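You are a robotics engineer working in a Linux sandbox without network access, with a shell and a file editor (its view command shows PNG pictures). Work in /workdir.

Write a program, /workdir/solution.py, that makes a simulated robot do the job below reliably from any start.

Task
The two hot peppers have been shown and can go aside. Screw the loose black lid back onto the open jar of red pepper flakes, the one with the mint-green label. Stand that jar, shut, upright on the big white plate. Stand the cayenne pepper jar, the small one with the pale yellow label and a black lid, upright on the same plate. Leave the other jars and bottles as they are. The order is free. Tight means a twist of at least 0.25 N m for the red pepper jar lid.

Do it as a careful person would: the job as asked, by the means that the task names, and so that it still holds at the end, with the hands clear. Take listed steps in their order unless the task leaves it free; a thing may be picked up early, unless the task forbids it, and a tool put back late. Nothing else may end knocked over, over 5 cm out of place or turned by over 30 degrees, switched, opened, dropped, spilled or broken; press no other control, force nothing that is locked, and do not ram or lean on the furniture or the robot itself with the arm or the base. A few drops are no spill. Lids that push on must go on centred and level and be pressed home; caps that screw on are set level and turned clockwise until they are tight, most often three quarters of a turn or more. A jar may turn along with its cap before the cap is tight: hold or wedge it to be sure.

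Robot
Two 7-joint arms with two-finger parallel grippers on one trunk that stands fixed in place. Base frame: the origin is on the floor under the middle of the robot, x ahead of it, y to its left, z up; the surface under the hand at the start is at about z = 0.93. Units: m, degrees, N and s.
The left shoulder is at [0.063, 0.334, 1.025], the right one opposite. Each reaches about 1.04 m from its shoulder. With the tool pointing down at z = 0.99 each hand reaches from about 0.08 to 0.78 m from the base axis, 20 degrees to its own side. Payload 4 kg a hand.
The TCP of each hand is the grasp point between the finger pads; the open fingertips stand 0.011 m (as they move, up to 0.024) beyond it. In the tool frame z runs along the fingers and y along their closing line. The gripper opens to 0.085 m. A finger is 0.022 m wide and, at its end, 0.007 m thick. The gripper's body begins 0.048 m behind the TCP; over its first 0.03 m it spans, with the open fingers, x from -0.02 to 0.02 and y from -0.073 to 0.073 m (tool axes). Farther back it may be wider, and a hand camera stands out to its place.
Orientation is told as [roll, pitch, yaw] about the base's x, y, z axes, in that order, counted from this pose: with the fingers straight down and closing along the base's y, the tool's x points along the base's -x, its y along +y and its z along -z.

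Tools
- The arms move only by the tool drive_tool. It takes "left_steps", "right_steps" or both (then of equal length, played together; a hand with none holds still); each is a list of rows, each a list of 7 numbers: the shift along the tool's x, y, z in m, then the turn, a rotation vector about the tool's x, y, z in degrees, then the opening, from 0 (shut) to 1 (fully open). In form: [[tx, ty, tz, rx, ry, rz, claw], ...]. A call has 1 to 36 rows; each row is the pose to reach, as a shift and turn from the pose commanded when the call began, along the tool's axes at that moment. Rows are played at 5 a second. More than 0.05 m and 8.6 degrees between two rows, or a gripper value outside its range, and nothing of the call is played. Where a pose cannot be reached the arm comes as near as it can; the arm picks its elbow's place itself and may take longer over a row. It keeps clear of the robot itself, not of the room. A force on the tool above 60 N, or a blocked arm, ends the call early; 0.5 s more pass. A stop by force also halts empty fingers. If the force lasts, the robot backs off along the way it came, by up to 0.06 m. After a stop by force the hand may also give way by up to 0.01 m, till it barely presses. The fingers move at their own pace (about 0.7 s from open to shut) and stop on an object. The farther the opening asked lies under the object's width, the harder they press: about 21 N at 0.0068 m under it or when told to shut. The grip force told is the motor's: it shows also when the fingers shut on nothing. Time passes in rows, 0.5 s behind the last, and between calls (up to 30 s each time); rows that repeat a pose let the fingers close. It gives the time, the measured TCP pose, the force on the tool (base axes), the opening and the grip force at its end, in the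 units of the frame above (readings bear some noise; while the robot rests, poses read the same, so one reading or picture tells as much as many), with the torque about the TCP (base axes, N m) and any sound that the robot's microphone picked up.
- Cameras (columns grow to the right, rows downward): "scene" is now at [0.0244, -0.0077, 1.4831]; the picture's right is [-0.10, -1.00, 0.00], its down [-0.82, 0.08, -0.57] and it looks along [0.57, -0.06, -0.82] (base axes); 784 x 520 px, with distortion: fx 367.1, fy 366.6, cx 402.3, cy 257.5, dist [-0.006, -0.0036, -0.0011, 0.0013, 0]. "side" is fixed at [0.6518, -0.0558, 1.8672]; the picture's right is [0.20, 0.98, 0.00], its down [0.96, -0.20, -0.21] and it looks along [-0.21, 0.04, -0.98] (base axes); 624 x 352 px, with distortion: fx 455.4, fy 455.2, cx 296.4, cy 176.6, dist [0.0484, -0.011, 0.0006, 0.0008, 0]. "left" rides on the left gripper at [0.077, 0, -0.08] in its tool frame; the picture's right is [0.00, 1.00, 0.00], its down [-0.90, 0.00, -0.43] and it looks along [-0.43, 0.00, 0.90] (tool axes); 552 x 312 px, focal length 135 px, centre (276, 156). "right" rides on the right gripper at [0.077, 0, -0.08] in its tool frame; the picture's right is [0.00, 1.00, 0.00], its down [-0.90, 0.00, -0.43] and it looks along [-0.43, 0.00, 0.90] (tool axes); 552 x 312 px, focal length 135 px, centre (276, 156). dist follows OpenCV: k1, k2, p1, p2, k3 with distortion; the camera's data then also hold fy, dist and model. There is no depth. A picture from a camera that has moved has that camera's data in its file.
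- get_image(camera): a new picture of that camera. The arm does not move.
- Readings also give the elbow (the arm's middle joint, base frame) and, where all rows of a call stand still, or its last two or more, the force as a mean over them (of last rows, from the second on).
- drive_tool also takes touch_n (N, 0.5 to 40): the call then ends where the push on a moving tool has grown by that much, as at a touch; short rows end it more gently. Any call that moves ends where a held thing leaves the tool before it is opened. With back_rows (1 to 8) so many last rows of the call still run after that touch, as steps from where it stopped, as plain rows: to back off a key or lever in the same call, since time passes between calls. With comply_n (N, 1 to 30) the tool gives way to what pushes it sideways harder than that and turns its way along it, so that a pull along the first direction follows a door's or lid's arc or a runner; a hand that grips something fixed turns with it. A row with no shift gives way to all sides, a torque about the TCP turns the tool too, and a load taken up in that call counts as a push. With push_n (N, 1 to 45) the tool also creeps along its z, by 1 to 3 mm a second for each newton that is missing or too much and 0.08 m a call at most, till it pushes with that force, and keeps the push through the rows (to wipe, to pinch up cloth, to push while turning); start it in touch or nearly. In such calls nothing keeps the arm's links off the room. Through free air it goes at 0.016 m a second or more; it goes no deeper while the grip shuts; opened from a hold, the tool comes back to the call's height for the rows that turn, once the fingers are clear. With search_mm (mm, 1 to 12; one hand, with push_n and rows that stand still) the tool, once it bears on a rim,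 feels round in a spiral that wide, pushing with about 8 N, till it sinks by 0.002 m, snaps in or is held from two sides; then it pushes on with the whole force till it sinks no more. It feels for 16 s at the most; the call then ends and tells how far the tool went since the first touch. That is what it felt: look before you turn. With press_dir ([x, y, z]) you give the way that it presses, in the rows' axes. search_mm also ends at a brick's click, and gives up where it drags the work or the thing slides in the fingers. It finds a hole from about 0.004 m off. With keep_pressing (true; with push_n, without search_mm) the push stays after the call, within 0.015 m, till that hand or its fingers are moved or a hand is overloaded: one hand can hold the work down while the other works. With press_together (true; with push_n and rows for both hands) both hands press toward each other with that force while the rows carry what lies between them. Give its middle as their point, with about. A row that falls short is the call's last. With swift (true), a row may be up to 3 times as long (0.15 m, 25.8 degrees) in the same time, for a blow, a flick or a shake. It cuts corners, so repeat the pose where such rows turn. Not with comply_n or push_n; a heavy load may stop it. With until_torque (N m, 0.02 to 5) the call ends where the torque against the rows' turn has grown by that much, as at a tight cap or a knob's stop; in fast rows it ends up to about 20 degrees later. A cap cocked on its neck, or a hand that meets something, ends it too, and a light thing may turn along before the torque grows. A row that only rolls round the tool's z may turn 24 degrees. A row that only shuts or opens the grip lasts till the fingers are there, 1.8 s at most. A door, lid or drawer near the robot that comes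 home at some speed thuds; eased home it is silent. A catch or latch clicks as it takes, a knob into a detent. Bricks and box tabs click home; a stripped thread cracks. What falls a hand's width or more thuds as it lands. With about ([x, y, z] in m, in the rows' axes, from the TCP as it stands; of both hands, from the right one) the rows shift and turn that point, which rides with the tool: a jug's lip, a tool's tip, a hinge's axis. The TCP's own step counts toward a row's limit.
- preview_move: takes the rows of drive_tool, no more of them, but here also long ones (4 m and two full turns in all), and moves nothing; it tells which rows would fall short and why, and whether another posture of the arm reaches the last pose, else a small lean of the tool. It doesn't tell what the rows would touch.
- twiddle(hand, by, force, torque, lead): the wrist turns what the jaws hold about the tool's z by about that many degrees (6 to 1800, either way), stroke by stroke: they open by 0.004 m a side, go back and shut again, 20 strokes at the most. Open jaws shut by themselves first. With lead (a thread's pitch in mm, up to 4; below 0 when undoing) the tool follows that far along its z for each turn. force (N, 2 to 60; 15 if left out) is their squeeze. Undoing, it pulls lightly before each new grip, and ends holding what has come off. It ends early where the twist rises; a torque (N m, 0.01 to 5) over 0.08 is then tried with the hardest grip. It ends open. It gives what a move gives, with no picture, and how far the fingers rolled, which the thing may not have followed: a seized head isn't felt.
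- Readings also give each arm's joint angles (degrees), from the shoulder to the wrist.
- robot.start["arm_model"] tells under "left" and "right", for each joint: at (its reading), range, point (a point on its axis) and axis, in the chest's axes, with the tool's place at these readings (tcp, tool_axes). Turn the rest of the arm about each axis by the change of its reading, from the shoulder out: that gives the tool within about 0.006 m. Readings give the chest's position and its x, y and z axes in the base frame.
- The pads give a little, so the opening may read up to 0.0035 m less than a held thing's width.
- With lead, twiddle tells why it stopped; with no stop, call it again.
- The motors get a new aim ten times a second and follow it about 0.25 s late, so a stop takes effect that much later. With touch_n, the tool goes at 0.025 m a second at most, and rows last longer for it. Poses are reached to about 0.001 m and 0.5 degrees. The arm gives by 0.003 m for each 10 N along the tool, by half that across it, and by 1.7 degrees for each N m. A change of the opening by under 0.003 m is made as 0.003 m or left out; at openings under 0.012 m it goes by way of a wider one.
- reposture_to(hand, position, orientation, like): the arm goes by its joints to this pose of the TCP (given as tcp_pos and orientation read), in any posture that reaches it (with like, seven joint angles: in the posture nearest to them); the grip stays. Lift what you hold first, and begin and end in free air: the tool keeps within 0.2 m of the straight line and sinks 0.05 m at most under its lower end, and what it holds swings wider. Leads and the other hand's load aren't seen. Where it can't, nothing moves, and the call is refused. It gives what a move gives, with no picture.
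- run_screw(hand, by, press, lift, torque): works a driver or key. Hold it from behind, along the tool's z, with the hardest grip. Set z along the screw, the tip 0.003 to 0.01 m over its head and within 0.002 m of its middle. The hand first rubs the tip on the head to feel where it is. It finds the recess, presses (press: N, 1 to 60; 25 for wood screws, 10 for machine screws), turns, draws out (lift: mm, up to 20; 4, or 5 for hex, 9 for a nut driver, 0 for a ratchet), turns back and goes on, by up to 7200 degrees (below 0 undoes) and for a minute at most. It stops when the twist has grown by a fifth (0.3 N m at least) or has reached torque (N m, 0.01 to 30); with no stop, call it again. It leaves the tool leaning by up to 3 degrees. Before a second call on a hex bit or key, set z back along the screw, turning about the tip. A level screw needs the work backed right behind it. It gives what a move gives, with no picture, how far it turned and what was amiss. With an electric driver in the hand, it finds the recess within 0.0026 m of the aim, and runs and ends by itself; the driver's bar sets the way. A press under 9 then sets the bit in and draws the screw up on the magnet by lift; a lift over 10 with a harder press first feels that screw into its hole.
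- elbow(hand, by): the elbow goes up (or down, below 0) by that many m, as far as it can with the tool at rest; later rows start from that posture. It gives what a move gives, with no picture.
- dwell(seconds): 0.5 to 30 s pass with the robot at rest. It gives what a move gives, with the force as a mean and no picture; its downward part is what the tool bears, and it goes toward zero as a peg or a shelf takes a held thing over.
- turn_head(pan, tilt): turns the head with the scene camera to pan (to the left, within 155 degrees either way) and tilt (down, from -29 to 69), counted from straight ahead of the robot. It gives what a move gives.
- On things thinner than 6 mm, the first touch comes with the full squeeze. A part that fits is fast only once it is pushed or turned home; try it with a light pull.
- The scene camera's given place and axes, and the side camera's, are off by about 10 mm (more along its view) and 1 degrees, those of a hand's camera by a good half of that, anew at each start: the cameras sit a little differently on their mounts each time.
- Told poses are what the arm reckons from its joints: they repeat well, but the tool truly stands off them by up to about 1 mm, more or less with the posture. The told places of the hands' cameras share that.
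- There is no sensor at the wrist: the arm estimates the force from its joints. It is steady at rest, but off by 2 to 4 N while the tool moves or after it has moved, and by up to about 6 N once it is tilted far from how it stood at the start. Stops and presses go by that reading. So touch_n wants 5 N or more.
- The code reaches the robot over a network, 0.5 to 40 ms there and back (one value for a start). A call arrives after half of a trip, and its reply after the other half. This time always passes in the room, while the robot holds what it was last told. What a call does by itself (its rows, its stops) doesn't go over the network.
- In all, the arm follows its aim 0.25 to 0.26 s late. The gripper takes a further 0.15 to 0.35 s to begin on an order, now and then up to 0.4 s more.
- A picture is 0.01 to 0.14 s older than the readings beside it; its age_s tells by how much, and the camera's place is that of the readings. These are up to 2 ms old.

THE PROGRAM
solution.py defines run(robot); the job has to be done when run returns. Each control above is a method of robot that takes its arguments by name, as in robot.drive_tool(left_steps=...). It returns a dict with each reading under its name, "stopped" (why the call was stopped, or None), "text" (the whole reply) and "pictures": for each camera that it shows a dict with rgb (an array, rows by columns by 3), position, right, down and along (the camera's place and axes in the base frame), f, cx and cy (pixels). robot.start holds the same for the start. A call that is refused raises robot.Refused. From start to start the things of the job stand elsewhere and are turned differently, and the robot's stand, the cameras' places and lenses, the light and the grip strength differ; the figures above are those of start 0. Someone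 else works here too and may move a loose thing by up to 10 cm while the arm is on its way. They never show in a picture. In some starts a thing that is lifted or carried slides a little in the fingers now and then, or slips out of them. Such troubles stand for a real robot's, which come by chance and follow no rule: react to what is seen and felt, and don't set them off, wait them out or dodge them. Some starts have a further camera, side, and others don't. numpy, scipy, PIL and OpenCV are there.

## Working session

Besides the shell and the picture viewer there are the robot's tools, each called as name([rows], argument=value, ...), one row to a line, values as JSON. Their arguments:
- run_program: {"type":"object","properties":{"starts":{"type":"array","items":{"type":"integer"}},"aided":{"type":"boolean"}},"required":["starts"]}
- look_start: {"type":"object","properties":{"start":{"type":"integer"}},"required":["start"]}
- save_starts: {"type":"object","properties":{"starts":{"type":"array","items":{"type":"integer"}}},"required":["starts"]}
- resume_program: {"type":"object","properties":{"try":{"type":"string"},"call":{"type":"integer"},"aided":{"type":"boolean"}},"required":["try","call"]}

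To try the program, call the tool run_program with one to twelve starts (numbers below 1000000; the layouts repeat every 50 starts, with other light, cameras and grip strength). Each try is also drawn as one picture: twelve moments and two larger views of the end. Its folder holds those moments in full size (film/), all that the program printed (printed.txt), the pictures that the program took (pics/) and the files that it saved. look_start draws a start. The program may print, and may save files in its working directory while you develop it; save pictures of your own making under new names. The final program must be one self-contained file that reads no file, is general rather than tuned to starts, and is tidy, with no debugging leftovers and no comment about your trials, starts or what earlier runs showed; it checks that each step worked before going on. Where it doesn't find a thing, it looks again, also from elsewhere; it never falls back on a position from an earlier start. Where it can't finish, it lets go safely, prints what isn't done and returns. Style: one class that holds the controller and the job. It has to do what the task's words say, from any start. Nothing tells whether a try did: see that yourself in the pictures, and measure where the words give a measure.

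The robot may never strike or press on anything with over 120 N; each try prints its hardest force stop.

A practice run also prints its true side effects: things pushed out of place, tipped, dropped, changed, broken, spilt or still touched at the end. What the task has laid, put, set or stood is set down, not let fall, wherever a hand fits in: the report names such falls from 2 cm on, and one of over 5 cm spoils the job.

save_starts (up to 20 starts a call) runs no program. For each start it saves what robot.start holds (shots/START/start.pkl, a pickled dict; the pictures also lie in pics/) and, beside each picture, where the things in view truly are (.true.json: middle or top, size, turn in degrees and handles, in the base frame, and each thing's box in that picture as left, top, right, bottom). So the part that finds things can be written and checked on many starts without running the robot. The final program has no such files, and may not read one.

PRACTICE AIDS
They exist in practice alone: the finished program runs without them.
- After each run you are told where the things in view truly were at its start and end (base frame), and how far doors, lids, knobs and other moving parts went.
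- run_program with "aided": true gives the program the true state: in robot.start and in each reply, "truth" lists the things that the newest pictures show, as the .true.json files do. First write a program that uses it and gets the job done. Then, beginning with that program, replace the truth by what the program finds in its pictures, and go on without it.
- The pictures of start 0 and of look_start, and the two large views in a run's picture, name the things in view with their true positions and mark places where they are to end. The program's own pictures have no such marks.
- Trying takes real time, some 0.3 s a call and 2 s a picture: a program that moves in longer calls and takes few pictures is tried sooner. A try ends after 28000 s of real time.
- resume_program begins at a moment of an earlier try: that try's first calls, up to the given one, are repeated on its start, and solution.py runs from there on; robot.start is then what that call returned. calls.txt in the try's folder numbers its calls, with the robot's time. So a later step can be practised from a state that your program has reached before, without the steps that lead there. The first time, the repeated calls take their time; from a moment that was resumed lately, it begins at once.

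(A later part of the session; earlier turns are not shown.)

```bash
cd /workdir && sed -n 481,965p src/e_job.py
```

```text
    def lid_grips(self, hand, foot, heading):
        """Grips from above on a lid at `foot`, best turned that way: cost, pose and joints."""
        grips = np.array([lid_pose(foot, way, 0) for way in HEADINGS])
        costs, postures = self.weigh(hand, grips, self.heights(self.lid, hand))
        costs += 0.002 * np.abs(HEADINGS - heading)
        return [(costs[k], grips[k], postures[k]) for k in distinct(grips, costs)]

    def best_fetch(self, hand, heading):
        """The cost and pose of the best grip that brings the lid onto the held jar and turns it there."""
        turning = turning_path(self.pepper.foot, heading)
        for cost, grip, joints in self.lid_grips(hand, self.lid.foot, heading)[:4]:
            hold = hold_of(self.lid, grip[:3], tool_axes(grip))
            routes = self.routes(hand, turning[0], self.heights(self.lid, hand), hold, (grip, joints))
            if routes and self.rehearse(hand, self.lid, np.vstack([routes[0][1], turning])):
                return cost, grip
        return np.inf, None

    def best_flip(self, foot):
        """The cost, hand and heading for turning over a lid that lies at `foot`."""
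        tilts = np.linspace(*FLIP_TILTS, 5)
        poses = np.array([lid_pose(foot, heading, tilt) for heading in HEADINGS for tilt in tilts])
        costs = np.array([self.weigh(hand, poses, self.heights(self.lid, hand))[0].reshape(-1, len(tilts)).max(1)
                          for hand in HANDS])
        hand, way = np.unravel_index(costs.argmin(), costs.shape)
        return costs.min(), HANDS[hand], HEADINGS[way]

    def good_spots(self, thing, room, rate, check):
        """A few other spots for a thing, with their costs: `rate` gives a rough cost, and `check` a sure one."""
        spots, prices = self.free_spots(thing, room)
        reach = np.min([apart(spots, arm.pivots[1]) for arm in self.arms.values()], 0)
        usable = (reach < 0.64) & (apart(spots, thing.foot) > 0.03 * upright(thing))
        likely, tried = [], 0
        for spot, price in zip(spots[usable], prices[usable]):
            if len(likely) < 10 and tried < 80 and all(apart(spot, other) > 0.04 for _, _, other in likely):
                rating, tried = rate(spot), tried + 1
                if np.isfinite(rating):
                    likely.append((price + rating, price - 2 * apart(spot, thing.foot), spot))
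        good = []
        for rough, price, spot in sorted(likely, key=lambda entry: entry[0]):
            if sum(cost < rough + 0.3 for cost, _ in good) < 3:
                good.append((price + check(spot), spot))
        good = [entry for entry in good if np.isfinite(entry[0])]
        return np.array([spot for _, spot in good]), np.array([cost for cost, _ in good])

    # ------------------------------------------------------------ handling things

    def playable(self, hand, paths):
        """The first of the paths that is within reach."""
        for path in paths[:12]:
            if self.within_reach(hand, path):
                return path
        raise RuntimeError(f"the {hand} hand finds no way")

    def travel(self, hand, goal):
        """Take the empty hand to a pose, over all that stands between."""
        heights = self.heights(hand=hand)
        routes = self.routes(hand, goal, heights) or self.routes(hand, goal, self.heights())
        self.move(hand, self.playable(hand, [path for _, path in routes])[1:], FAST)

    def close_in(self, hand, goal, thing):
        """Bring the open hand the last way to a thing."""
        path = between(self.pose(hand), goal, 20)
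        needed = lowest(path, hand_points(OPENING), widen(self.heights(thing), SNUG))
        path[0, :, 2] = np.maximum(path[0, :, 2], np.maximum.accumulate(needed[0, ::-1])[::-1])
        self.move(hand, np.vstack([path[0], goal]))
        self.settle(hand, goal)

    def approach(self, hand, thing, grip):
        """Go to just before a grip, looking twice on the way; give the grip as corrected by that."""
        planned, axis = thing.foot, thing.axis
        self.set_opening(hand, OPENING)
        first = self.view_pose(hand, grip)
        if first is None:
            raise RuntimeError(f"the {hand} hand finds no place to see the {thing.name} from")
        self.travel(hand, first)
        views = self.look(hand, "scene")
        self.confirm(thing, views, closely=True)
        if self.anything_moved(views) or apart(thing.foot, planned) > 0.012:
            raise RuntimeError("something has been moved")
        near = shifted(grip, thing.foot - planned - 0.045 * tool_axes(grip)[:, 2])
        near[2] = max(near[2], lowest(near, hand_points(OPENING), widen(self.heights(thing), SNUG)))
        self.close_in(hand, near, thing)
        if not self.confirm(thing, self.look(hand), closely=True):
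            raise RuntimeError(f"the {thing.name} is not where it was")
        if apart(thing.foot, planned) > 0.015 or thing.axis @ axis < 0.97:
            raise RuntimeError(f"the {thing.name} has been moved")
        return shifted(grip, thing.foot - planned)

    def gripping(self, hand):
        return self.opening[hand] == 0 and 0.039 < self.width(hand) < 0.054

    def take(self, hand, thing, grip):
        """Grip a thing where it stands, and note how it sits between the fingers."""
        dbg('take', self.reading['time'], hand, thing.name, grip)  #dbg
        self.last_grip = hand, grip
        self.close_in(hand, self.approach(hand, thing, grip), thing)
        self.set_opening(hand, 0)
        if not self.gripping(hand):
            raise RuntimeError(f"the grip on the {thing.name} missed")
        (tcp, axes), views = self.frame(hand), self.look(hand)
        foot, fit = refine(views, thing.looks, tcp + axes @ hold_of(thing, tcp, axes).foot, thing.axis, 0.004)
        dbg('  gripped', self.pose(hand), self.width(hand), self.reading[hand + '_grasp_force'], 'seen', thing.foot, 'in hand', foot, round(fit, 2), np.degrees(self.joints(hand)))  #dbg
        if fit > thing.fit:
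            thing.foot = (thing.foot + foot) / 2
        hold = hold_of(thing, tcp, axes)
        hold.trail.append(self.pose(hand))
        thing.foot = tcp + axes @ hold.foot
        self.held[hand] = thing, hold
        steps = np.arange(-3, 4)
        hold.bias = self.seen_change(hand, views[0], combine(0.0015 * steps, 0.001 * steps, 1.5 * steps))[0]

    def seen_change(self, hand, view, changes):
        """That of the changes in the held thing's seat which fits a view best, its fit, and that of no change."""
        (thing, hold), (tcp, axes) = self.held[hand], self.frame(hand)
        changes = np.r_[np.zeros((1, 3)), changes]
        feet, leans = reseated(hold, changes + hold.bias)
        fits = fit_thing([view], thing.looks, tcp + feet @ axes.T, leans @ axes.T, 0.002)
        best = (fits - np.abs(changes) @ (2, 6, 0.003)).argmax()
        dbg('  hold', self.pose(hand), self.width(hand), round(fits[0], 2), round(fits[best], 2), changes[best])  #dbg
        return changes[best], fits[best], fits[0]

    def has_slid(self, hand, view):
        """Tell whether the held thing sits otherwise than it did, and note how it sits now."""
        thing, hold = self.held[hand]
        if not self.gripping(hand):
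            raise RuntimeError(f"the {thing.name} slipped out of the fingers")
        changes = combine(0.003 * np.arange(-14, 2), 0.003 * np.arange(-4, 5), 4 * np.arange(-6, 7))
        change, fit, unchanged = self.seen_change(hand, view, changes)
        if fit < (max(unchanged + 0.3, thing.fit) if thing is self.lid else max(unchanged + 0.12, 0.8 * thing.fit)):
            return False
        (hold.foot,), (hold.axis,) = reseated(hold, change[None])
        return True

    def carry(self, hand, paths):
        """Carry the held thing to just above a path's end, watching it and the room on the way.
        Give that end, or None if something has changed and the way must be planned anew."""
        thing, hold = self.held[hand]
        path = self.playable(hand, paths)
        dbg('carry', self.reading['time'], path[[0, len(path) // 2, -1]].ravel(), 'rise', round(path[:, 2].max() - path[0, 2], 3))  #dbg
        rows = rows_along(path[:-1], CAREFUL if thing is self.pepper and not self.lid_on else SLOW)
        for part in np.array_split(rows, len(rows) // 9 + 1):
            arrived = self.drive({hand: part})
            hold.trail += list(part[:apart(part, self.pose(hand)).argmin() + 1])
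            views = self.look(hand, "scene")
            if self.has_slid(hand, views[0]) | self.anything_moved(views) or not arrived:
                return None
        return path[-1]

    def deliver(self, hand, find_spots):
        """Stand the held thing on one of the spots that `find_spots` gives, and let go of it."""
        thing, hold = self.held[hand]
        for _ in range(5):
            goal = self.carry(hand, self.best_delivery(hand, hold, *find_spots(), self.heights(thing, hand))[1])
            if goal is not None:
                break
        else:
            raise RuntimeError(f"the {thing.name} does not stay in the fingers")
        self.set_down(hand, goal)

    def set_down(self, hand, goal):
        """Lower the held thing till it stands, and let go of it."""
        thing, hold = self.held[hand]
        touched = self.lower(hand, goal, 0.015)
        dbg('  down', self.reading['time'], touched, self.pose(hand), goal)  #dbg
        if not touched or self.pose(hand)[2] > goal[2] + 0.03:
            raise RuntimeError(f"the {thing.name} did not touch down")
        thing.foot, thing.axis = goal[:3] + tool_axes(goal) @ hold.foot, UP
        self.release(hand)

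    def put_back(self, hand):
        """Take the held thing back the way that it came, and set it down where it was."""
        thing, hold = self.held[hand]
        goal = setting_down(hold, [np.r_[thing.foot[:2], self.ground(thing.foot)]], [hold.trail[0][3]])[0]
        if not upright(thing):
            goal = hold.trail[0]
        back = shifted(np.array(hold.trail[:0:-1] + [goal]), max(LIFT, goal[2] - hold.trail[0][2]) * UP)
        self.move(hand, back, CAREFUL)
        self.lower(hand, goal, 0.015)

    def release(self, hand):
        """Open the fingers and lift them clear of the thing between them."""
        self.set_opening(hand, OPENING)
        self.held.pop(hand, None)
        pose = self.pose(hand)
        clear = lowest(pose, hand_points(OPENING), widen(self.heights(), 0.015))
        self.slide(hand, shifted(pose, np.clip(clear - pose[2], 0.01, 0.09) * UP))

    def go_rest(self, hand):
        """Take an open hand to its rest; if it finds no way, it rises and goes there by its joints."""
        rest = self.rest(hand)
        if apart(self.pose(hand), rest) > 0.01:
            try:
                self.travel(hand, rest)
            except RuntimeError:
                self.slide(hand, np.r_[self.pose(hand)[:2], rest[2] + 0.02, self.pose(hand)[3], 45, 0])
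                if self.pose(hand)[2] < rest[2] - 0.02:
                    raise
            self.square_elbow(hand, rest)

    def withdraw(self, hand, thing):
        """Check from above the thing that a hand has let go of, and take the hand to its rest."""
        pose = self.view_pose(hand, np.r_[thing.foot + thing.height / 2 * UP, self.pose(hand)[3:]])
        if pose is not None:
            with contextlib.suppress(RuntimeError):
                self.travel(hand, pose)
        seen = self.confirm(thing, self.look(hand, "scene"))
        self.go_rest(hand)
        if not seen:
            raise RuntimeError(f"the {thing.name} is not where it was put")

    def bring(self, thing, find_spots, limit=np.inf):
        """Move a thing to one of the spots; False if there is no way within the limit of cost."""
        spots, prices = find_spots()
        choice = self.best_grip(thing, spots, prices, limit) if len(spots) else None
        if choice is None:
            return False
        hand, grip = choice
        self.take(hand, thing, grip)
        self.deliver(hand, find_spots)
        self.withdraw(hand, thing)
        return True

    def shift(self, thing, room, rate, check=None, limit=np.inf):
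        """Move a thing on the counter to where it is found better off."""
        spots = self.good_spots(thing, room, rate, check or rate)
        dbg('shift', self.reading['time'], thing.name, np.c_[spots[0][:, :2], spots[1]].round(2).tolist() if len(spots[0]) else None)  #dbg
        return self.bring(thing, lambda: spots, limit)

    # ------------------------------------------------------------ the lid

    def best_probe(self, foot):
        """The cost, pose and hand for reaching from above to a lid that lies at `foot`."""
        choices = [(cost, grip, hand) for hand in HANDS for cost, grip, _ in self.lid_grips(hand, foot, 0)]
        return min(choices, key=lambda choice: choice[0], default=(np.inf, None, None))

    def feel_lid(self, hand, grip):
        """Find out with the shut fingertips whether the lid lies with its top or its hollow upward."""
        grip = self.approach(hand, self.lid, grip)
        top = np.r_[grip[:2], self.lid.foot[2] + LID_HEIGHT + tip_reach(0), grip[3:]]
        self.move(hand, shifted(top, 0.015 * UP))
        self.set_opening(hand, 0)
        self.lid_up = self.lower(hand, top, 0.008)
        dbg('  felt', self.lid_up, self.pose(hand), top)  #dbg
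        self.move(hand, shifted(top, 0.02 * UP))
        self.set_opening(hand, OPENING)
        self.go_rest(hand)

    def flip_lid(self, hand, heading):
        """Turn the lid over in two quarter turns, standing it on its edge between them."""
        def about(middle, height, tilt, grip):
            """The pose at this tilt with the lid's middle at that height, the lid held as by `grip`."""
            pose = np.r_[middle[:2], middle[2] + height, heading, tilt, 0]
            offset = (middle + LID_HEIGHT / 2 * UP - grip[:3]) @ tool_axes(grip)
            return shifted(pose, -tool_axes(pose) @ offset)

        self.take(hand, self.lid, lid_pose(self.lid.foot, heading, FLIP_TILTS[0]))
        self.lid_up = None
        foot, tilts = self.lid.foot, np.linspace(*FLIP_TILTS, 10)
        first, second = (lid_pose(foot, heading, tilt) for tilt in FLIP_TILTS)
        for grip, height in ((first, LID_RADIUS), (second, LID_HEIGHT / 2)):
            if grip is second:
                self.move(hand, [about(foot, LID_RADIUS, tilt, grip) for tilt in tilts[::-1]])
                self.set_opening(hand, 0)
            self.move(hand, [about(foot, LID_RADIUS + LIFT, tilt, grip) for tilt in tilts])
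            if not self.gripping(hand):
                raise RuntimeError("the lid slipped while it was turned over")
            self.lower(hand, about(foot, height, tilts[-1], grip), 0.004)
            self.set_opening(hand, 2 * LID_RADIUS + 0.007)
        self.release(hand)
        self.withdraw(hand, self.lid)

    def right_lid(self):
        """Do the next thing toward a lid that is known to lie top up; False if there is no way."""
        if self.lid_up is None:
            cost, grip, hand = self.best_probe(self.lid.foot)
            if not np.isfinite(cost):
                return self.shift(self.lid, 0.06, lambda spot: self.best_probe(spot)[0])
            self.feel_lid(hand, grip)
        else:
            cost, hand, heading = self.best_flip(self.lid.foot)
            if not np.isfinite(cost):
                return self.shift(self.lid, 0.07, lambda spot: self.best_flip(spot)[0])
            self.flip_lid(hand, heading)
        return True

    def seat_lid(self, hand):
        """Lower the held lid onto the jar's neck, feeling for it if it meets the rim."""
        hold = self.held[hand][1]
        seat = setting_down(hold, [self.pepper.foot + LID_SEATED * UP], [self.pose(hand)[3]])[0]
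        for _ in range(3):
            self.move(hand, shifted(seat, HOVER * UP))
            self.settle(hand, shifted(seat, HOVER * UP))
            dbg('  hover', self.pose(hand), 'jar', self.pepper.foot, hold.foot); self.look(hand, OTHER[hand])  #dbg
            if not self.lower(hand, shifted(seat, 0.008 * UP), 0.016) or not self.gripping(hand):
                break
            dbg('  touch', self.pose(hand), self.reading[hand + '_contact_force'])  #dbg
            if self.pose(hand)[2] > seat[2] + 0.003:
                self.drive({hand: np.array([self.pose(hand)] * 2)}, push_n=8, search_mm=6)
                dbg('  search', self.pose(hand))  #dbg
            if self.pose(hand)[2] < seat[2] + 0.003 and self.gripping(hand):
                return
            self.move(hand, np.r_[self.pose(hand)[:2], seat[2] + HOVER, seat[3:]])
        raise RuntimeError("the lid did not go onto the neck")

    def stroke(self, hand, end, snug):
        """Turn the gripped lid clockwise as far as a heading or till it is tight, by small steps once it is snug.
        Give the twist that it bears then. The holding hand, being at rest, feels the twist best."""
        holder = OTHER[hand]
        idle = self.torque(holder)
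        for _ in range(45):
            pose, twist = self.pose(hand), idle - self.torque(holder)
            dbg('   creep', pose, round(twist, 2), self.reading[hand + '_wrist_torque'][2], self.reading[hand + '_contact_force'][2])  #dbg
            if pose[3] < end + 1 or twist > TWIST_ASKED:
                break
            if snug or twist > TWIST_FELT:
                self.move(hand, pose - (0, 0, 0, 2, 0, 0))
            else:
                self.slide(hand, np.r_[pose[:3], max(end, pose[3] - 10), 0, 0], push_n=5)
        return idle - self.torque(holder)

    def screw(self, hand, heading):
        """Turn the seated lid, stroke by stroke, till it is tight."""
        tcp, axes = self.frame(hand)
        middle = tcp + axes @ self.held[hand][1].foot
        twist = 0
        for count in range(1, 11):
            if self.stroke(hand, heading - STROKE, twist > TWIST_FELT) > TWIST_ENOUGH and not self.lid_on:
                self.move(hand, np.r_[self.pose(hand)[:3], heading + 10, 0, 0])
                raise RuntimeError("the lid sits askew on the neck")
            self.lid_on = True
            loaded = self.torque(hand) - self.torque(OTHER[hand])
            self.set_opening(hand, OPENING)
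            twist = (loaded - self.torque(hand) + self.torque(OTHER[hand])) / 2
            dbg('  stroke', self.reading['time'], self.pose(hand), round(twist, 2))  #dbg
            if twist > TWIST_ENOUGH:
                return
            height = self.pepper.foot[2] + LID_SEATED + LID_GRIP - 0.001 * min(3, count)
            again = np.r_[middle[:2], height, heading + STROKE, 0, 0]
            self.move(hand, again, FAST)
            self.settle(hand, again)
            self.set_opening(hand, 0)
            if not self.gripping(hand):
                break
        self.lid_on = False
        raise RuntimeError("the lid does not get tight")

    def cap(self, holder, grip):
        """Hold the jar with one hand while the other fetches the lid and screws it on."""
        hand, heading = OTHER[holder], grip[3]
        self.take(holder, self.pepper, grip)
        hover, over = turning_path(self.pepper.foot, heading)[:2]
        if self.lid_on:
            self.set_opening(hand, OPENING)
            self.travel(hand, shifted(hover, 0.02 * UP))
            self.move(hand, over)
            self.set_opening(hand, 0)
            self.lid.foot = self.pepper.foot + LID_SEATED * UP
            self.held[hand] = self.lid, hold_of(self.lid, *self.frame(hand))
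        else:
            grip = self.best_fetch(hand, heading)[1]
            if grip is None:
                raise RuntimeError(f"the {hand} hand finds no way to the lid")
            self.take(hand, self.lid, grip)
            routes = self.routes(hand, hover, self.heights(self.lid, hand), self.held[hand][1])
            if self.carry(hand, [path for _, path in routes]) is None:
                raise RuntimeError("the lid has shifted in the fingers")
            self.seat_lid(hand)
        self.screw(hand, heading)
        self.tight = True
        self.pepper.looks = [MINT_LABEL, LID_ON_JAR]
        self.release(hand)
        self.go_rest(hand)
        self.release(holder)
        self.withdraw(holder, self.pepper)
        return True

    def shut_jar(self, limit):
        """Do the next thing toward shutting the jar; False if there is no way within the limit of cost."""
        def rate_jar(spot):
            return min((cost for cost, _, _ in self.holding_grips(spot)), default=np.inf)

        def rate_lid(spot):
            with supposing(self, reading=plan.reading):
                grips = self.lid_grips(OTHER[plan.holder], spot, plan.grip[3])
            return grips[0][0] + apart(spot, self.pepper.foot) if grips else np.inf

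        def check_lid(spot):
            with supposing(self, reading=plan.reading), supposing(self.lid, foot=spot):
                return self.best_fetch(OTHER[plan.holder], plan.grip[3])[0]

        if self.pepper.foot is None or self.lid.foot is None and not self.lid_on:
            return False
        if not self.lid_on and not self.lid_up:
            return self.right_lid()
        standing = upright(self.pepper) and self.pepper.foot[2] < COUNTER + PLATE_FLOOR + 0.002
        plan = self.best_capping(self.pepper.foot) if standing else SimpleNamespace(cost=np.inf)
        dbg('capping', self.reading['time'], round(plan.cost, 2), vars(plan).get('holder'), vars(plan).get('grip'))  #dbg
        if plan.cost > 0.9 and self.shift(self.pepper, 0.05, rate_jar, lambda spot: self.best_capping(spot).cost,
                                          min(limit, plan.cost - 0.1)):
            return True
        if plan.cost == np.inf:
            return False
        return self.cap(plan.holder, plan.grip) if plan.lid_ready else self.shift(self.lid, 0.05, rate_lid, check_lid)

    # ------------------------------------------------------------ the job

    def left_to_do(self):
        return ([] if self.tight else ["screwing the lid onto the red pepper jar"]) + [
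            f"standing the {jar.name} on the plate" for jar in (self.pepper, self.cayenne) if not self.served(jar)]

    def serve(self, jar):
        """Stand a jar on the plate; False if it is there already, or if there is no way."""
        if jar.foot is None or self.plate.foot is None or self.served(jar):
            return False
        dbg('serve', self.reading['time'], jar.name)  #dbg
        return self.bring(jar, lambda: self.plate_spots(jar))

    def advance(self):
        """Do the next step; False if none can be done. The cayenne jar goes early if it may be in the way."""
        if self.tight:
            return self.serve(self.pepper) or self.serve(self.cayenne)
        return self.shut_jar(2.0) or self.serve(self.cayenne) or self.shut_jar(np.inf)

    def let_go(self):
        """Set down what the hands still bear, open them and take them to their rests."""
        for hand in sorted(HANDS, key=lambda hand: self.pose(hand)[4]):
            if hand in self.held:
                thing, hold = self.held[hand]
                if not self.gripping(hand):
                    thing.foot = self.frame(hand)[0] * (1, 1, 0)
                    thing.foot[2] = self.ground(thing.foot)
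                    self.lid_up = None if thing is self.lid else self.lid_up
                elif len(hold.trail) > 1 and not (thing is self.lid and self.lid_on):
                    self.put_back(hand)
            if apart(self.pose(hand), self.rest(hand)) > 0.01:
                self.release(hand)
                self.go_rest(hand)

    def take_stock(self, thoroughly):
        """Make sure where the things are, by a new survey if a look from the rests does not tell."""
        if self.clutter is not None and not thoroughly:
            views = self.look("scene", *HANDS)
            if all([thing.foot is not None and self.confirm(thing, views) for thing in self.loose_things()]):
                return
        self.survey(self.sweep({hand: self.pose(hand) for hand in HANDS}))

    def begin(self):
        views = [self.view(hand, self.robot.start["pictures"][hand]) for hand in HANDS]
        self.reading = self.robot.turn_head(pan=0, tilt=44)
        self.survey(views + self.sweep({hand: self.unfold(hand) for hand in HANDS}))

    def attempt(self, step, *arguments):
        """Give what a step gives, or None if it fails."""
        try:
            return step(*arguments) is not False
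        except (RuntimeError, self.robot.Refused) as trouble:
            dbg('TROUBLE', self.reading['time'], trouble)  #dbg
            print("Trouble:", trouble)
            self.mishaps += [self.last_grip] if self.last_grip else []
            self.last_grip = None
            return None

    def run(self):
        outcome, stuck = self.attempt(self.begin), 0
        for _ in range(30):
            if outcome is None and not self.attempt(self.let_go):
                continue
            if not outcome or not self.left_to_do():
                if not self.attempt(self.take_stock, outcome is False):
                    outcome = None
                    continue
                if not self.left_to_do():
                    break
            outcome = self.attempt(self.advance)
            stuck = stuck + 1 if outcome is False else 0
            if stuck > 2:
                break
        if outcome is None:
            self.attempt(self.let_go)
        for task in self.left_to_do():
            print("Not done:", task)


def run(robot):
    PepperJob(robot).run()
```

```bash
cd /workdir && cat dev/t13.py; cat dev/holds.py; cat dev/rec.py; cat dev/load.py; cat dev/t9.py; cat dev/fake.py; cat dev/sm.py
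```

```text
import sys;sys.path.insert(0,'dev')
from load import *
from types import SimpleNamespace as NS
g=src();globals().update({k:v for k,v in g.items() if not k.startswith('__')})
D=pickle.load(open('/tmp/holds.pkl','rb'))
def mk(e):
    v=NS(**e['view']);v.rgb=v.rgb.astype(np.float32);v.clear=v.clear.astype(np.float32);mark_colours(v,e['white']);return v
def fits(e,v,looks,hold,ch):
    feet,leans=reseated(hold,ch+hold.bias)
    F=[outline_fit(v,l,e['tcp']+feet@e['axes'].T,leans@e['axes'].T,.002) for l in looks]
    return sum(np.maximum(f,0)*np.minimum(1,s/.3) for f,s in F)
out=[]
st=np.arange(-3,4);small=np.r_[np.zeros((1,3)),combine(.0015*st,.001*st,1.5*st)]
big=np.r_[np.zeros((1,3)),combine(.003*np.arange(-12,2),.003*np.arange(-5,6),4*np.arange(-6,7))]
W=np.array([3,6,.006])
for run,S in D.items():
  for s in S:
    e=s[0];looks=[LOOSE_LID] if 'lid' in e['name'] else [MINT_LABEL if 'red' in e['name'] else YELLOW_LABEL]+[LID_ON_JAR]*int(e['shut'] or 'cay' in e['name'])
    if e['tilt']>20: continue
    th=NS(foot=e['foot'],axis=UP);hold=hold_of(th,e['tcp'],e['axes'])
    f=fits(e,mk(e),looks,hold,small);k=(f-np.abs(small)@W).argmax();hold.bias=small[k];ref=f[k]
    for e in s[1:]:
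        f=fits(e,mk(e),looks,hold,big);k=(f-np.abs(big)@W).argmax()
        tf=(e['foot']-e['tcp'])@e['axes'];d=tf-hold.foot;true=np.array([d@hold.axis,d@np.cross((0,1,0),hold.axis)])*1000
        out.append((run[-3:],e['call'],e['name'][:3]+('L' if 'lid' in e['name'] else 'S' if len(looks)>1 else 'O'),round(e['pose'][4]),ref,f[0],f[k],big[k]*(1000,1000,1),true,e['tilt']))
pickle.dump(out,open('/tmp/t13.pkl','wb'))
for kind in('redL','redO','redS','cayS'):
    q=[o for o in out if o[2]==kind and np.hypot(*o[8])<3.5 and o[9]<3]
    print(kind,len(q),'quiet gains top',np.sort([o[6]-o[5] for o in q])[::-1][:8].round(2),'unch/ref low',np.sort([o[5]/max(o[4],.01) for o in q])[:8].round(2))
for o in out:
    if np.hypot(*o[8])>=3.5 or o[9]>=3 or o[6]-o[5]>.22: print(*o[:4],'ref %.2f unch %.2f best %.2f'%o[4:7],o[7].round(),'true',o[8].round(),o[9])
"""dataset of in-hand views with truth: /tmp/holds.pkl"""
import sys;sys.path.insert(0,'dev')
from load import *
from scipy.spatial.transform import Rotation
g=src();g['dbg']=lambda *a:None
f='/tmp/holds.pkl';D=pickle.load(open(f,'rb')) if os.path.exists(f) else {}
for run in sum([runs(a) for a in sys.argv[1:]],[]):
    if run in D: continue
    J,V=surveyed(g,run);seq=[];cur={};capped=False;last=None
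    for i,(n,k,o) in enumerate(J.robot.calls):
        if isinstance(o,str) or n=='preview_move':continue
        if n!='get_image':
            last=o
            for h in list(cur):
                if o[h+'_grasp_force']<10 or o[h+'_width']>.056: cur.pop(h)
            continue
        h=k['camera']
        if h=='scene' or not last or last[h+'_grasp_force']<10 or not .04<last[h+'_width']<.055 or not o.get('truth'):continue
        T=true_at(J,i+1);p=np.array(last[h+'_tcp_pos'])
        down=abs(last[h+'_orientation'][0])+abs(last[h+'_orientation'][1])<10
        nm=min(['red pepper jar','cayenne pepper jar']+['red pepper jar lid']*int(down),key=lambda n:np.linalg.norm(T[n]['centre']-p) if n in T else 9)
        v=at(J,i+1);tcp,ax=J.frame(h)
        c=np.array(T[nm]['centre']);L=T.get(nm+' lid');shut=L is not None and abs(np.linalg.norm(L['centre']-c)-.047)<.004
        axis=g['unit'](L['centre']-c) if shut and T[nm].get('tilt',0)>1 else np.array([0,0,1.])
        if h not in cur: cur[h]=[];seq.append(cur[h])
        small=dict(vars(v));small['colours']=None;small['rgb']=v.rgb.astype(np.uint8);small['clear']=v.clear.astype(np.uint8)
        bare=g['grid'](g['CELL'])[J.counter&(J.heights()==0)];px=g['project'](v,bare);light=g['read'](v.rgb,px).mean(1)[g['read'](v.clear,px)>.99]
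        cur[h].append(dict(call=i+1,name=nm,shut=shut,view=small,white=J.balance[h]*np.median(light if len(light)>200 else v.rgb),tcp=tcp,axes=ax,pose=J.pose(h),width=last[h+'_width'],
                           foot=c-axis*(.008 if 'lid' in nm else .0515),axis=axis,tilt=T[nm].get('tilt',0)))
    D[run]=[s for s in seq if len(s)>1];print(run,[len(s) for s in D[run]],flush=True)
    pickle.dump(D,open(f,'wb'))


# ======== development harness
import pickle as _pk, time as _tm, traceback as _tb
_LOG = None
def dbg(*a):
    global _LOG
    if _LOG is None: _LOG = open('log.txt', 'w')
    np.set_printoptions(precision=4, suppress=True, linewidth=200)
    print(*a, file=_LOG, flush=True)
class _Rec:
    def __init__(s, r):
        s.r = r; s.start = r.start; s.Refused = r.Refused; s.calls = []; s.seen = {}
    def __getattr__(s, name):
        def call(**kw):
            try: out = getattr(s.r, name)(**kw)
            except s.Refused as e:
                s.calls.append((name, kw, str(e))); dbg('   REFUSED', name, e); raise
            o = dict(out)
            o['pictures'] = {c: dict(p, rgb=None) for c, p in (out.get('pictures') or {}).items()}
            s.calls.append((name, kw, o))
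            if name != 'get_image':
                ex = [l for l in out['text'].split('\n') if not l.startswith(('left_', 'right_', 'chest', 'head', 'time', 'left joints', 'right joints'))]
                if ex: dbg('   ! call', len(s.calls), out.get('time'), str(ex)[:260])
            elif out.get('truth'):
                tr = out['truth']; tr = tr['things'] if isinstance(tr, dict) else tr
                for t in tr:
                    n = t['name']
                    if any(k in n for k in ('red pepper jar', 'cayenne', 'plate')):
                        v = (np.round(t.get('centre', t.get('top', [0, 0, 0])), 4).tolist(), t.get('tilt'))
                        old = s.seen.get(n)
                        if old is None or np.abs(np.subtract(old[0], v[0])).max() > 0.0009 or old[1] != v[1]:
                            s.seen[n] = v; dbg('      TRUE', len(s.calls), n, v, t.get('turn', t.get('yaw')))
            return out
        return call
_run = run
def run(robot):
    r = _Rec(robot); t = _tm.process_time()
    try: _run(r)
    except Exception:
        dbg(_tb.format_exc()); print('CRASH', _tb.format_exc()[-300:])
    dbg('cpu', round(_tm.process_time() - t), 'calls', len(r.calls))
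    if type(robot).__name__ != 'Replay':
        _pk.dump(dict(start={k: v for k, v in robot.start.items() if k != 'pictures'}, calls=r.calls), open('rec.pkl', 'wb'))
import pickle,json,glob,sys,time,os
import numpy as np,cv2
np.set_printoptions(precision=3,suppress=True,linewidth=170)
def src(*names):
    g={}
    for n in sorted(glob.glob('/workdir/src/*.py')):
        if not names or os.path.basename(n)[0] in names: exec(compile(open(n).read(),n,'exec'),g)
    return g
def truth(s):
    T={}
    for f in glob.glob(f'/workdir/shots/{s%50}/pics/*.true.json'):
        for t in json.load(open(f))['things']: T[t['name']]=t
    return T
def covers(g,state,arms):
    from scipy.spatial.transform import Rotation
    C=[]
    for h in ('left','right'):
        R=Rotation.from_euler('xyz',state[h+'_orientation'],degrees=True).as_matrix()@g['FINGERS_DOWN']
        C+=[(h,k,p.reshape(-1,3)@R.T+state[h+'_tcp_pos']) for k,p in enumerate(g['hand_parts'](state[h+'_width']))]
        P=g['forward'](arms[h],np.radians([state[h+'_joint angles']]))[2][0];cube=g['combine'](*[(-.045,.045)]*3)
        C+=[(h,20,np.r_[P[a]+cube,P[b]+cube]) for a,b in ((1,3),(3,5),(5,6))]
    return C
def views(g,run,skip=()):
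    d=pickle.load(open(f'/workdir/runs/{run}/data.pkl','rb'))
    arms={h:g['make_arm'](d['start']['arm_model'][h],np.array(d['start']['chest position'])) for h in ('left','right')}
    M={c:np.zeros(6) for c in ('left','right','scene')}
    V=[g['make_view'](v['cam'],v,M[v['cam']],[c for h,k,c in covers(g,v['state'],arms) if h!=v['cam'] or k<7]) for i,v in enumerate(d['views']) if v['cam']!='side' and i not in skip]
    return V,M,d
def picmap(run):
    run=os.path.basename(glob.glob(f'/workdir/runs/{run}*')[0])
    d=pickle.load(open(f'/workdir/runs/{run}/rec.pkl','rb'))
    fs=sorted((f for f in glob.glob(f'/workdir/runs/{run}/pics/*.png') if not os.path.basename(f).startswith('000')),key=lambda f:int(os.path.basename(f).split('_')[0]))
    ks=[(i+1,c) for i,(n,k,o) in enumerate(d['calls']) if not isinstance(o,str) for c in o['pictures']]
    assert len(ks)==len(fs),(len(ks),len(fs))
    return {k:f for (k,c),f in zip(ks,fs)}
class Replay:
    replay=1
    class Refused(Exception): pass
    class End(BaseException): pass
    def __init__(s,run,strict=False):
        d=pickle.load(open(f'/workdir/runs/{run}/rec.pkl','rb'));s.start=d['start'];s.calls=d['calls'];s.i=0;s.run=run
        s.pics={i+1:f'/workdir/runs/{run}/pics/{i+1:03d}_{k.get("camera")}.png' for i,(n,k,o) in enumerate(s.calls)} if run.startswith('011') else picmap(run)
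        if not run.startswith('011'):
            s.start['pictures']={c:dict(json.load(open(f'/workdir/runs/{run}/pics/000_{c}.json')),rgb=cv2.imread(f'/workdir/runs/{run}/pics/000_{c}.png')[...,::-1]) for c in ('left','right')}
    def __getattr__(s,name):
        def call(**kw):
            if s.i>=len(s.calls): raise s.End()
            n,k,o=s.calls[s.i];s.i+=1
            if n!=name or k.get('camera')!=kw.get('camera'): print('DIVERGED',s.i,n,name); raise s.End()
            if isinstance(o,str): raise s.Refused(o)
            return dict(o,pictures={c:dict(p,rgb=cv2.imread(s.pics[s.i])[...,::-1]) for c,p in o['pictures'].items()})
        return call
CLUT=[(0.372,-0.144,.03,.277),(0.322,-0.211,.03,.27),(0.312,-0.041,.035,.21),(0.453,-0.086,.036,.122),(0.459,-0.009,.028,.27),(0.464,0.054,.025,.27),(0.428,0.167,.024,.105),(0.392,0.216,.022,.115),(0.522,0.215,.025,.125),(0.522,0.15,.024,.105),(0.412,0.321,.024,.12),(0.515,0.354,.024,.114),(0.523,0.29,.025,.165),(0.337,0.26,.024,.11),(0.593,0.215,.028,.074),(0.5,-0.159,.02,.075),(0.47,-0.159,.02,.075),(0.53,-0.159,.02,.075)]
def clutter(s):
    T=truth(s);C=np.array(CLUT)
    if s%50 not in (9,44):
        salt=T['seasoned salt jar cap']['centre'][:2] if 'seasoned salt jar cap' in T else (0.657,-0.165)
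        C[:,:2]=np.array(salt)+[0.593,0.215]-C[:,:2]
    return C
def survey(g,run,fresh=False):
    r=Replay(run);J=g['PepperJob'](r)
    import itertools
    V=[]
    for n,k,o in r.calls[:41]:
        if n=='get_image':
            r.i=[c[2] is o for c in r.calls].index(True);V.append(J.view(k['camera']))
            if len(V)==25:break
        else:J.reading=o
    f=f'/tmp/cal_{run}.pkl'
    if os.path.exists(f) and not fresh:
        for c,m in pickle.load(open(f,'rb')).items():J.mounts[c][:]=m
    else:
        g['calibrate'](V,J.mounts);pickle.dump(J.mounts,open(f,'wb'))
    for v in V:g['mask_robot'](v,3)
    return J,V
def runs(n): return sorted(os.path.basename(x) for x in glob.glob(f'/workdir/runs/{n}_*'))
def num(run): return int(run.split('start')[1])
def surveyed(g,run,fresh=False):
    """controller after the first survey of a recorded run"""
    run=os.path.basename(glob.glob(f'/workdir/runs/{run}*')[0])
    r=Replay(run);J=g['PepperJob'](r)
    V=[J.view(h,r.start['pictures'][h]) for h in ('left','right')]
    for i,(n,k,o) in enumerate(r.calls):
        if isinstance(o,str) or n=='preview_move':continue
        if n=='get_image':
            r.i=i;V.append(J.view(k['camera']))
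            if k['camera']=='scene':break
        else:J.reading=o
    f=f'/tmp/cal_{run}.pkl';cal=g['calibrate']
    if os.path.exists(f) and not fresh:
        for c,m in pickle.load(open(f,'rb')).items():J.mounts[c][:]=m
        g['calibrate']=lambda *a:True
    J.survey(V);g['calibrate']=cal
    pickle.dump(J.mounts,open(f,'wb'))
    return J,V
def at(J,call):
    """view of a get_image call, with the readings set"""
    r=J.robot
    J.reading=[o for n,k,o in r.calls[:call] if not isinstance(o,str) and n not in('preview_move','get_image')][-1]
    r.i=call-1;return J.look(r.calls[call-1][1]['camera'])[0]
def true_at(J,call):
    T={}
    for n,k,o in J.robot.calls[:call]:
        if n=='get_image' and o.get('truth'):
            tr=o['truth'];T.update({t['name']:t for t in (tr['things'] if isinstance(tr,dict) else tr)})
    return T
import sys;sys.path.insert(0,'dev')
from load import *
g=src();g['dbg']=print

for run in sys.argv[1:]:
    print('=====',run)
    t=time.time();J,V=survey(g,'011_start'+run)
    J.reading=dict(J.reading,time=0);J.clutter=np.full((200,300),1,np.float32)
    J.survey(V);print('survey',time.time()-t)
    # put hands at rest
    for h in ('left','right'):
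        p=J.rest(h);q=g['follow'](J.arms[h],J.joints(h),np.pad(g['between'](J.pose(h),p,30),((0,0),(0,2),(0,0)),'edge'))[0][0,-1]
        from scipy.spatial.transform import Rotation
        J.reading=dict(J.reading);J.reading[h+'_tcp_pos']=p[:3];J.reading[h+'_joint angles']=np.degrees(q)
        J.reading[h+'_orientation']=Rotation.from_matrix(g['tool_axes'](p)@g['FINGERS_DOWN']).as_euler('xyz',degrees=True)
        print(h,np.degrees(q),J.pose(h),p)
    if J.pepper.foot is not None:
        t=time.time();c=J.best_capping(J.pepper.foot);print('capping',c,time.time()-t)
        if c[0]>.9:
            t=time.time();sp=J.good_spots(J.pepper,0.05,lambda s:J.best_capping(s)[0]);print(np.c_[sp[0],sp[1]] if len(sp[0]) else None,time.time()-t)
            if len(sp[0]):t=time.time();print('grip',J.best_grip(J.pepper,*sp,np.inf),time.time()-t)
    for jar in (J.cayenne,J.pepper):
        if jar.foot is not None:
            t=time.time();print('serve',jar.name,J.best_grip(jar,*J.plate_spots(jar),np.inf),time.time()-t)
import numpy as np
from scipy.spatial.transform import Rotation
class Fake:
    """kinematic stand-in"""
    class Refused(Exception): pass
    def __init__(s,g,start):
        s.g=g;s.start=start;s.r=dict(start,stopped=None,text='');s.log=[]
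        s.arms={h:g['make_arm'](start['arm_model'][h],np.array(start['chest position'])) for h in ('left','right')}
    def put(s,h,q):
        t,R,_,_=s.g['forward'](s.arms[h],q[None]);s.r=dict(s.r)
        s.r[h+'_joint angles']=np.degrees(q);s.r[h+'_tcp_pos']=t[0];s.r[h+'_orientation']=Rotation.from_matrix(R[0]@s.g['FINGERS_DOWN']).as_euler('xyz',degrees=True)
    def ik(s,h,q,p,R,null=None):
        for _ in range(12):
            t,T,P,A=(x[0] for x in s.g['forward'](s.arms[h],q[None]))
            e=np.r_[p-t,.3*Rotation.from_matrix(R@T.T).as_rotvec()];Jm=np.c_[np.cross(A,t-P),.3*A].T
            q=np.clip(q+Jm.T@np.linalg.solve(Jm@Jm.T+1e-4*np.eye(6),e),*s.arms[h].limits.T)
        return q,np.linalg.norm(e)
    def frame(s,h): return np.array(s.r[h+'_tcp_pos']),Rotation.from_euler('xyz',s.r[h+'_orientation'],degrees=True).as_matrix()@s.g['FINGERS_DOWN']
    def reposture_to(s,hand,position,orientation,like):
        q,e=s.ik(hand,np.radians(like),np.array(position),Rotation.from_euler('xyz',orientation,degrees=True).as_matrix()@s.g['FINGERS_DOWN'])
        q0=np.radians(s.r[hand+'_joint angles']);t=s.g['forward'](s.arms[hand],np.linspace(q0,q,20))[0]
        print('   rep',hand,np.degrees(q0).round(),np.degrees(q).round(),t[:,2].min().round(3),np.abs(t[:,:2]-t[0,:2]).max().round(3))
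        s.put(hand,q);return s.r
    def drive_tool(s,**k):
        for h in ('left','right'):
            if h+'_steps' in k:
                p,R=s.frame(h);q=np.radians(s.r[h+'_joint angles']);last=np.zeros(7)
                for row in np.array(k[h+'_steps']):
                    assert np.linalg.norm(row[:3]-last[:3])<.05 and np.degrees((Rotation.from_rotvec(row[3:6],degrees=True)*Rotation.from_rotvec(last[3:6],degrees=True).inv()).magnitude())<8.6,(row,last)
                    last=row
                    q,e=s.ik(h,q,p+R@row[:3],R@Rotation.from_rotvec(row[3:6],degrees=True).as_matrix())
                    if e>.004: print('   short',h,p+R@row[:3],np.degrees(q).round());s.put(h,q);return dict(s.r,text='out of reach')
                    s.log.append((h,e,np.degrees(np.minimum(q-s.arms[h].limits[:,0],s.arms[h].limits[:,1]-q)),p+R@row[:3]))
                s.put(h,q)
        return s.r
import sys,glob,re,pickle,os
import numpy as np
for d in sorted(sum([glob.glob(f'/workdir/runs/{a}*') for a in sys.argv[1:]],[])):
    L=open(d+'/log.txt').read().split('\n');R=pickle.load(open(d+'/rec.pkl','rb'))
    ev=[]
    for l in L:
        w=l.split()
        if not w: continue
        if w[0]=='take': ev.append(w[2][0].upper()+':'+w[3][:3])
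        elif w[0]=='TROUBLE': ev.append('<<'+' '.join(w[1:])+'>>')
        elif w[0]=='stroke': ev.append('s'+w[-1])
        elif w[0] in('search','felt','survey','slid'): ev.append(w[0])
        elif 'left the tool' in l: ev.append('LEFT-TOOL')
        elif 'out of reach' in l and 'None' not in l: ev.append('short')
        elif 'REFUSED' in l: ev.append('refused')
        elif w[0]=='cpu': ev.append('cpu'+w[1])
        elif 'Traceback' in l: ev.append('CRASH')
        elif 'thud' in l or 'crack' in l: ev.append('SOUND')
    # in-hand changes from truth
    T={};base={};last=None;notes=[]
    from scipy.spatial.transform import Rotation
    for i,(n,k,o) in enumerate(R['calls']):
        if isinstance(o,str) or n=='preview_move':continue
        if n!='get_image':
            last=o
            for h in('left','right'):
                if h+'_steps' in k and k[h+'_steps'][-1][6]>0: base.pop(h,None)
            continue
        tr=o.get('truth')
        if not tr: continue
        for t in (tr['things'] if isinstance(tr,dict) else tr):
            c=np.array(t.get('centre',t.get('top',[0,0,0])));nm=t['name'];held=False
            if 'butter' in nm: continue
            for h in('left','right'):
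                p=np.array(last[h+'_tcp_pos']) if last else np.zeros(3)
                if last and last[h+'_grasp_force']>10 and np.linalg.norm(p-c)<.07:
                    held=True
                    if nm in('red pepper jar','cayenne pepper jar') or nm=='red pepper jar lid' and np.linalg.norm(p-c)<.03 and abs(last[h+'_orientation'][0])+abs(last[h+'_orientation'][1])<10:
                        q=(c-p)@Rotation.from_euler('xyz',last[h+'_orientation'],degrees=True).as_matrix()
                        b=base.setdefault(h,{}).setdefault(nm,(q,t.get('tilt',0)))
                        if np.linalg.norm(q-b[0])>.004 or abs(t.get('tilt',0)-b[1])>3:
                            notes.append(f'slip@{i+1} {nm[:3]}{"L" if "lid" in nm else ""} {np.linalg.norm(q-b[0])*1000:.0f}mm tilt{t.get("tilt")}');base[h][nm]=(q,t.get('tilt',0))
            if nm in T and not held and np.linalg.norm(c-T[nm][0])>.012 and not T[nm][1] and not('lid' in nm and c[2]>1.0): notes.append(f'moved@{i+1} {nm} {np.linalg.norm(c-T[nm][0])*100:.1f}cm')
            T[nm]=(c,held)
    rel=''
    if 'red pepper jar lid' in T and 'red pepper jar' in T: rel=' dz=%.3f'%(T['red pepper jar lid'][0][2]-T['red pepper jar'][0][2])
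    turn=0;tw=[];last=None
    for n,k,o in R['calls']:
        if isinstance(o,str) or n in('preview_move','get_image'):continue
        if last and all(o[h+'_grasp_force']>10 and last[h+'_grasp_force']>10 for h in('left','right')):
            for h in('left','right'):
                if 1.04<o[h+'_tcp_pos'][2]<1.052 and 1.04<last[h+'_tcp_pos'][2]<1.052: turn+=(last[h+'_orientation'][2]-o[h+'_orientation'][2]+180)%360-180
        last=o
    print(os.path.basename(d),' '.join(ev),f'| turn {turn:.0f}{rel}',*notes[:8])
```

```bash
cd /workdir && cat lg.sh; ./lg.sh 019_start307 1 170 | grep -n -B22 -A6 TROUBLE | cut -c1-190 | head -60; grep -n -B14 TROUBLE runs/019_start307/log.txt | cut -c1-170 | head -30
```

```text
#!/bin/sh
# ./lg.sh run [from] : condensed log
grep -v "every row is in reach\|^  confirm\|^  option" /workdir/runs/$1*/log.txt | sed 's/  */ /g; s/\[ /[/g; s/ \]/]/g; s/the force on the tool changed by as much as was asked.*/TOUCH/; s/the torque grew by the amount asked.*/TORQUE/; s/red pepper jar/RP/g; s/cayenne pepper jar/CAY/g' | tail -n +${2:-1} | cut -c1-${3:-210}
130- gripped [0.5511 0.1313 0.9543 29.8005 0.3 0.] 0.0487 20.3 seen [0.5508 0.1313 0.93] in hand [0.5495 0.1321 0.93] 0.76 [12. 35.4 -17.9 76.1 11.2 70.1 -60.3]
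131- hold [0.5511 0.1313 0.9543 29.8005 0.3 0.] 0.0487 0.75 0.78 [-0.0015 -0.001 -3.]
132-carry 171.2 [0.5511 0.1313 0.9543 29.8005 0.3 0. 0.6474 0.08 0.9614 -12.5997 0.15 0. 0.5038 0.0287 1.069 -15. 0. 0.] rise 0.119
133- TRUE 147 RP lid ([0.624, 0.092, 0.946], 0) -123.0
134- hold [0.6252 0.0913 0.962 -2.7991 0.5 0.] 0.0487 0.44 0.52 [0.003 -0.003 -4.]
135- locate plate [0.3714 -0.3812 0.93] [0. 0. 1.] 0.25
136- TRUE 150 RP lid ([0.578, 0.057, 0.948], 1) -134.0
137- hold [0.5799 0.0562 0.9643 -13.7997 -0.2 0.] 0.0487 0.44 0.55 [0. 0. -4.]
138- locate plate [0.3616 -0.4191 0.93] [0. 0. 1.] 0.25
139- TRUE 153 RP lid ([0.562, 0.051, 1.012], 0) -134.0
140- hold [0.5638 0.0506 1.0275 -14.2 0.1 0.] 0.0487 0.41 0.52 [-0.003 0. -8.]
141- locate plate [0.3812 -0.3665 0.93] [0. 0. 1.] 0.32
142- TRUE 156 RP lid ([0.503, 0.029, 1.057], 0) -135.0
143- hold [0.5044 0.0284 1.0733 -14.6 0.1 0.] 0.0487 -0.01 0.1 [0. 0.003 0.]
144- hover [0.5043 0.0284 1.0692 -14.6 0.1 0.] jar [0.5038 0.0287 0.93] [-0.0007 -0. 0.0243]
145- TRUE 160 RP lid ([0.503, 0.029, 1.053], 0) -135.0
146- ! call 163 187.8 ["stopped in row 14 (left hand): TOUCH
147- touch [0.5045 0.0285 1.0478 -14.7049 0.7 0.] [1.3, -0.1, 1.0]
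148- creep [0.5045 0.0285 1.0478 -14.7049 0.7 0.] 0.0 0.22 1.0
149- creep [0.5047 0.0279 1.0477 -24.8 0. 0.] 0.12 0.31 3.4
150- creep [0.5043 0.0276 1.0476 -34.7 0. 0.] 0.12 0.22 5.7
151- creep [0.5041 0.0273 1.0473 -44.7002 -0.1 0.] 0.57 0.26 5.2
152:TROUBLE 192.7 the lid sits askew on the neck
153- ! call 171 205.3 ["stopped in row 8 (left hand): TOUCH
154- TRUE 181 RP ([0.503, 0.028, 0.982], 0) -136.0
155- rehearse right [0.5038 0.0287 0.985 75. 75. 0.] 0.02
156- rehearse left [0.5506 0.131 0.954 120. 0. 0.] 0.05
157- capping at [0.5038 0.0287 0.93] right 75.0 0.16 0.09
158-capping 222.1 0.25 right [0.5038 0.0287 0.985 75. 75. 0.]
209-  locate plate [ 0.3812 -0.3665  0.93  ] [0. 0. 1.] 0.32
210-  confirm cayenne jar ['left', 'scene'] [0.5694 0.2317 0.93  ] 0.64 0.66
211-      TRUE 156 red pepper jar lid ([0.503, 0.029, 1.057], 0) -135.0
212-  hold [  0.5044   0.0284   1.0733 -14.6      0.1      0.    ] 0.0487 -0.01 0.1 [0.    0.003 0.   ]
213-  confirm plate ['left', 'scene'] [ 0.3846 -0.3682  0.93  ] 0.57 0.51
214-  confirm cayenne jar ['left', 'scene'] [0.5681 0.2311 0.93  ] 0.65 0.69
215-  hover [  0.5043   0.0284   1.0692 -14.6      0.1      0.    ] jar [0.5038 0.0287 0.93  ] [-0.0007 -0.      0.0243]
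216-      TRUE 160 red pepper jar lid ([0.503, 0.029, 1.053], 0) -135.0
217-   ! call 163 187.8 ["stopped in row 14 (left hand): the force on the tool changed by as much as was asked; the commanded pose now lies on the row's line, as far alon
218-  touch [  0.5045   0.0285   1.0478 -14.7049   0.7      0.    ] [1.3, -0.1, 1.0]
219-   creep [  0.5045   0.0285   1.0478 -14.7049   0.7      0.    ] 0.0 0.22 1.0
220-   creep [  0.5047   0.0279   1.0477 -24.8      0.       0.    ] 0.12 0.31 3.4
221-   creep [  0.5043   0.0276   1.0476 -34.7      0.       0.    ] 0.12 0.22 5.7
222-   creep [  0.5041   0.0273   1.0473 -44.7002  -0.1      0.    ] 0.57 0.26 5.2
223:TROUBLE 192.7 the lid sits askew on the neck
```

```bash
cd /workdir && grep -v -E 'rehearse|creep|capping at' runs/019_start306/log.txt | grep -n -B26 -A8 TROUBLE | cut -c1-210 | head -50
```

```text
190-  confirm cayenne jar ['left', 'scene'] [0.5959 0.2264 0.93  ] 0.64 0.6
191-  confirm plate ['left', 'scene'] [ 0.3697 -0.1455  0.93  ] 0.76 0.76
192-  confirm red pepper jar ['left', 'scene'] [ 0.3496 -0.1796  0.9365] 0.58 0.61
193-  confirm cayenne jar ['left', 'scene'] [0.5959 0.2264 0.93  ] 0.64 0.67
194-  confirm cayenne jar ['left'] [0.5953 0.2257 0.93  ] 0.77 0.8
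195-      TRUE 280 cayenne pepper jar ([0.597, 0.222, 0.982], 0) -172.0
196-      TRUE 280 cayenne pepper jar lid ([0.597, 0.222, 1.029], 0) -172.0
197-  gripped [  0.5961   0.2257   0.9858 -90.421   74.8008   0.    ] 0.0472 21.5 seen [0.5953 0.2257 0.93  ] in hand [0.598  0.2244 0.93  ] 0.48 [-31.2  55.7 -21.5  77.9 -52.7  83.5 129.2]
198-  hold [  0.5961   0.2257   0.9858 -90.421   74.8008   0.    ] 0.0472 0.31 0.39 [0.0015 0.003  4.5   ]
199-   ! call 281 None ['every row is in reach']
200-carry 324.7 [   0.5961    0.2257    0.9858  -90.421    74.8008    0.        0.4926    0.0574    0.9928 -112.7105   74.8008    0.        0.389    -0.1109    0.9923 -135.       74.8008    0.    ] rise 0.037
201-      TRUE 283 cayenne pepper jar ([0.547, 0.142, 0.988], 0) 178.0
202-      TRUE 283 cayenne pepper jar lid ([0.547, 0.142, 1.035], 0) 178.0
203-  hold [   0.5469    0.1455    0.9928 -100.6319   74.7018    0.    ] 0.0472 0.32 0.37 [0.003 0.003 4.   ]
204-  confirm plate ['left', 'scene'] [ 0.3694 -0.1455  0.93  ] 0.79 0.78
205-  confirm red pepper jar ['left', 'scene'] [ 0.3496 -0.1799  0.9365] 0.61 0.62
206-      TRUE 286 cayenne pepper jar ([0.481, 0.036, 0.989], 0) 163.0
207-      TRUE 286 cayenne pepper jar lid ([0.481, 0.036, 1.036], 0) 163.0
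208-  hold [   0.4814    0.0398    0.9931 -115.2724   74.9014    0.    ] 0.0472 0.32 0.35 [ 0.    -0.003 -4.   ]
209-  confirm plate ['left', 'scene'] [ 0.3694 -0.1452  0.93  ] 0.82 0.82
210-  confirm red pepper jar ['left', 'scene'] [ 0.3496 -0.1796  0.9365] 0.58 0.6
211-      TRUE 289 cayenne pepper jar ([0.443, -0.024, 1.019], 0) 155.0
212-      TRUE 289 cayenne pepper jar lid ([0.443, -0.024, 1.066], 0) 155.0
213-  hold [   0.4446   -0.0209    1.0231 -123.1242   74.9011    0.    ] 0.0472 0.34 0.46 [ 0.    -0.003 -4.   ]
214-  confirm plate ['left', 'scene'] [ 0.3707 -0.1465  0.93  ] 0.8 0.79
215-  confirm red pepper jar ['left', 'scene'] [ 0.3496 -0.1799  0.9365] 0.49 0.52
216:TROUBLE 332.6 the left hand finds no way
217-   ! call 294 343.6 ["stopped in row 6 (left hand): the force on the tool changed by as much as was asked; the commanded pose now lies on the row's line, as far along as the tool got"]
218-   ! call 297 None ['every row is in reach']
219-      TRUE 299 cayenne pepper jar ([0.597, 0.22, 0.982], 0) -172.0
220-  confirm plate ['scene', 'left', 'right'] [ 0.3697 -0.1455  0.93  ] 0.83 0.83
221-  confirm red pepper jar ['scene', 'left', 'right'] [ 0.3496 -0.1796  0.9365] 0.52 0.57
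222-  confirm cayenne jar ['scene', 'left', 'right'] [0.5972 0.2214 0.93  ] 0.63 0.57
223-serve 351.9 cayenne jar
224-   ! call 302 None ['every row is in reach']
```

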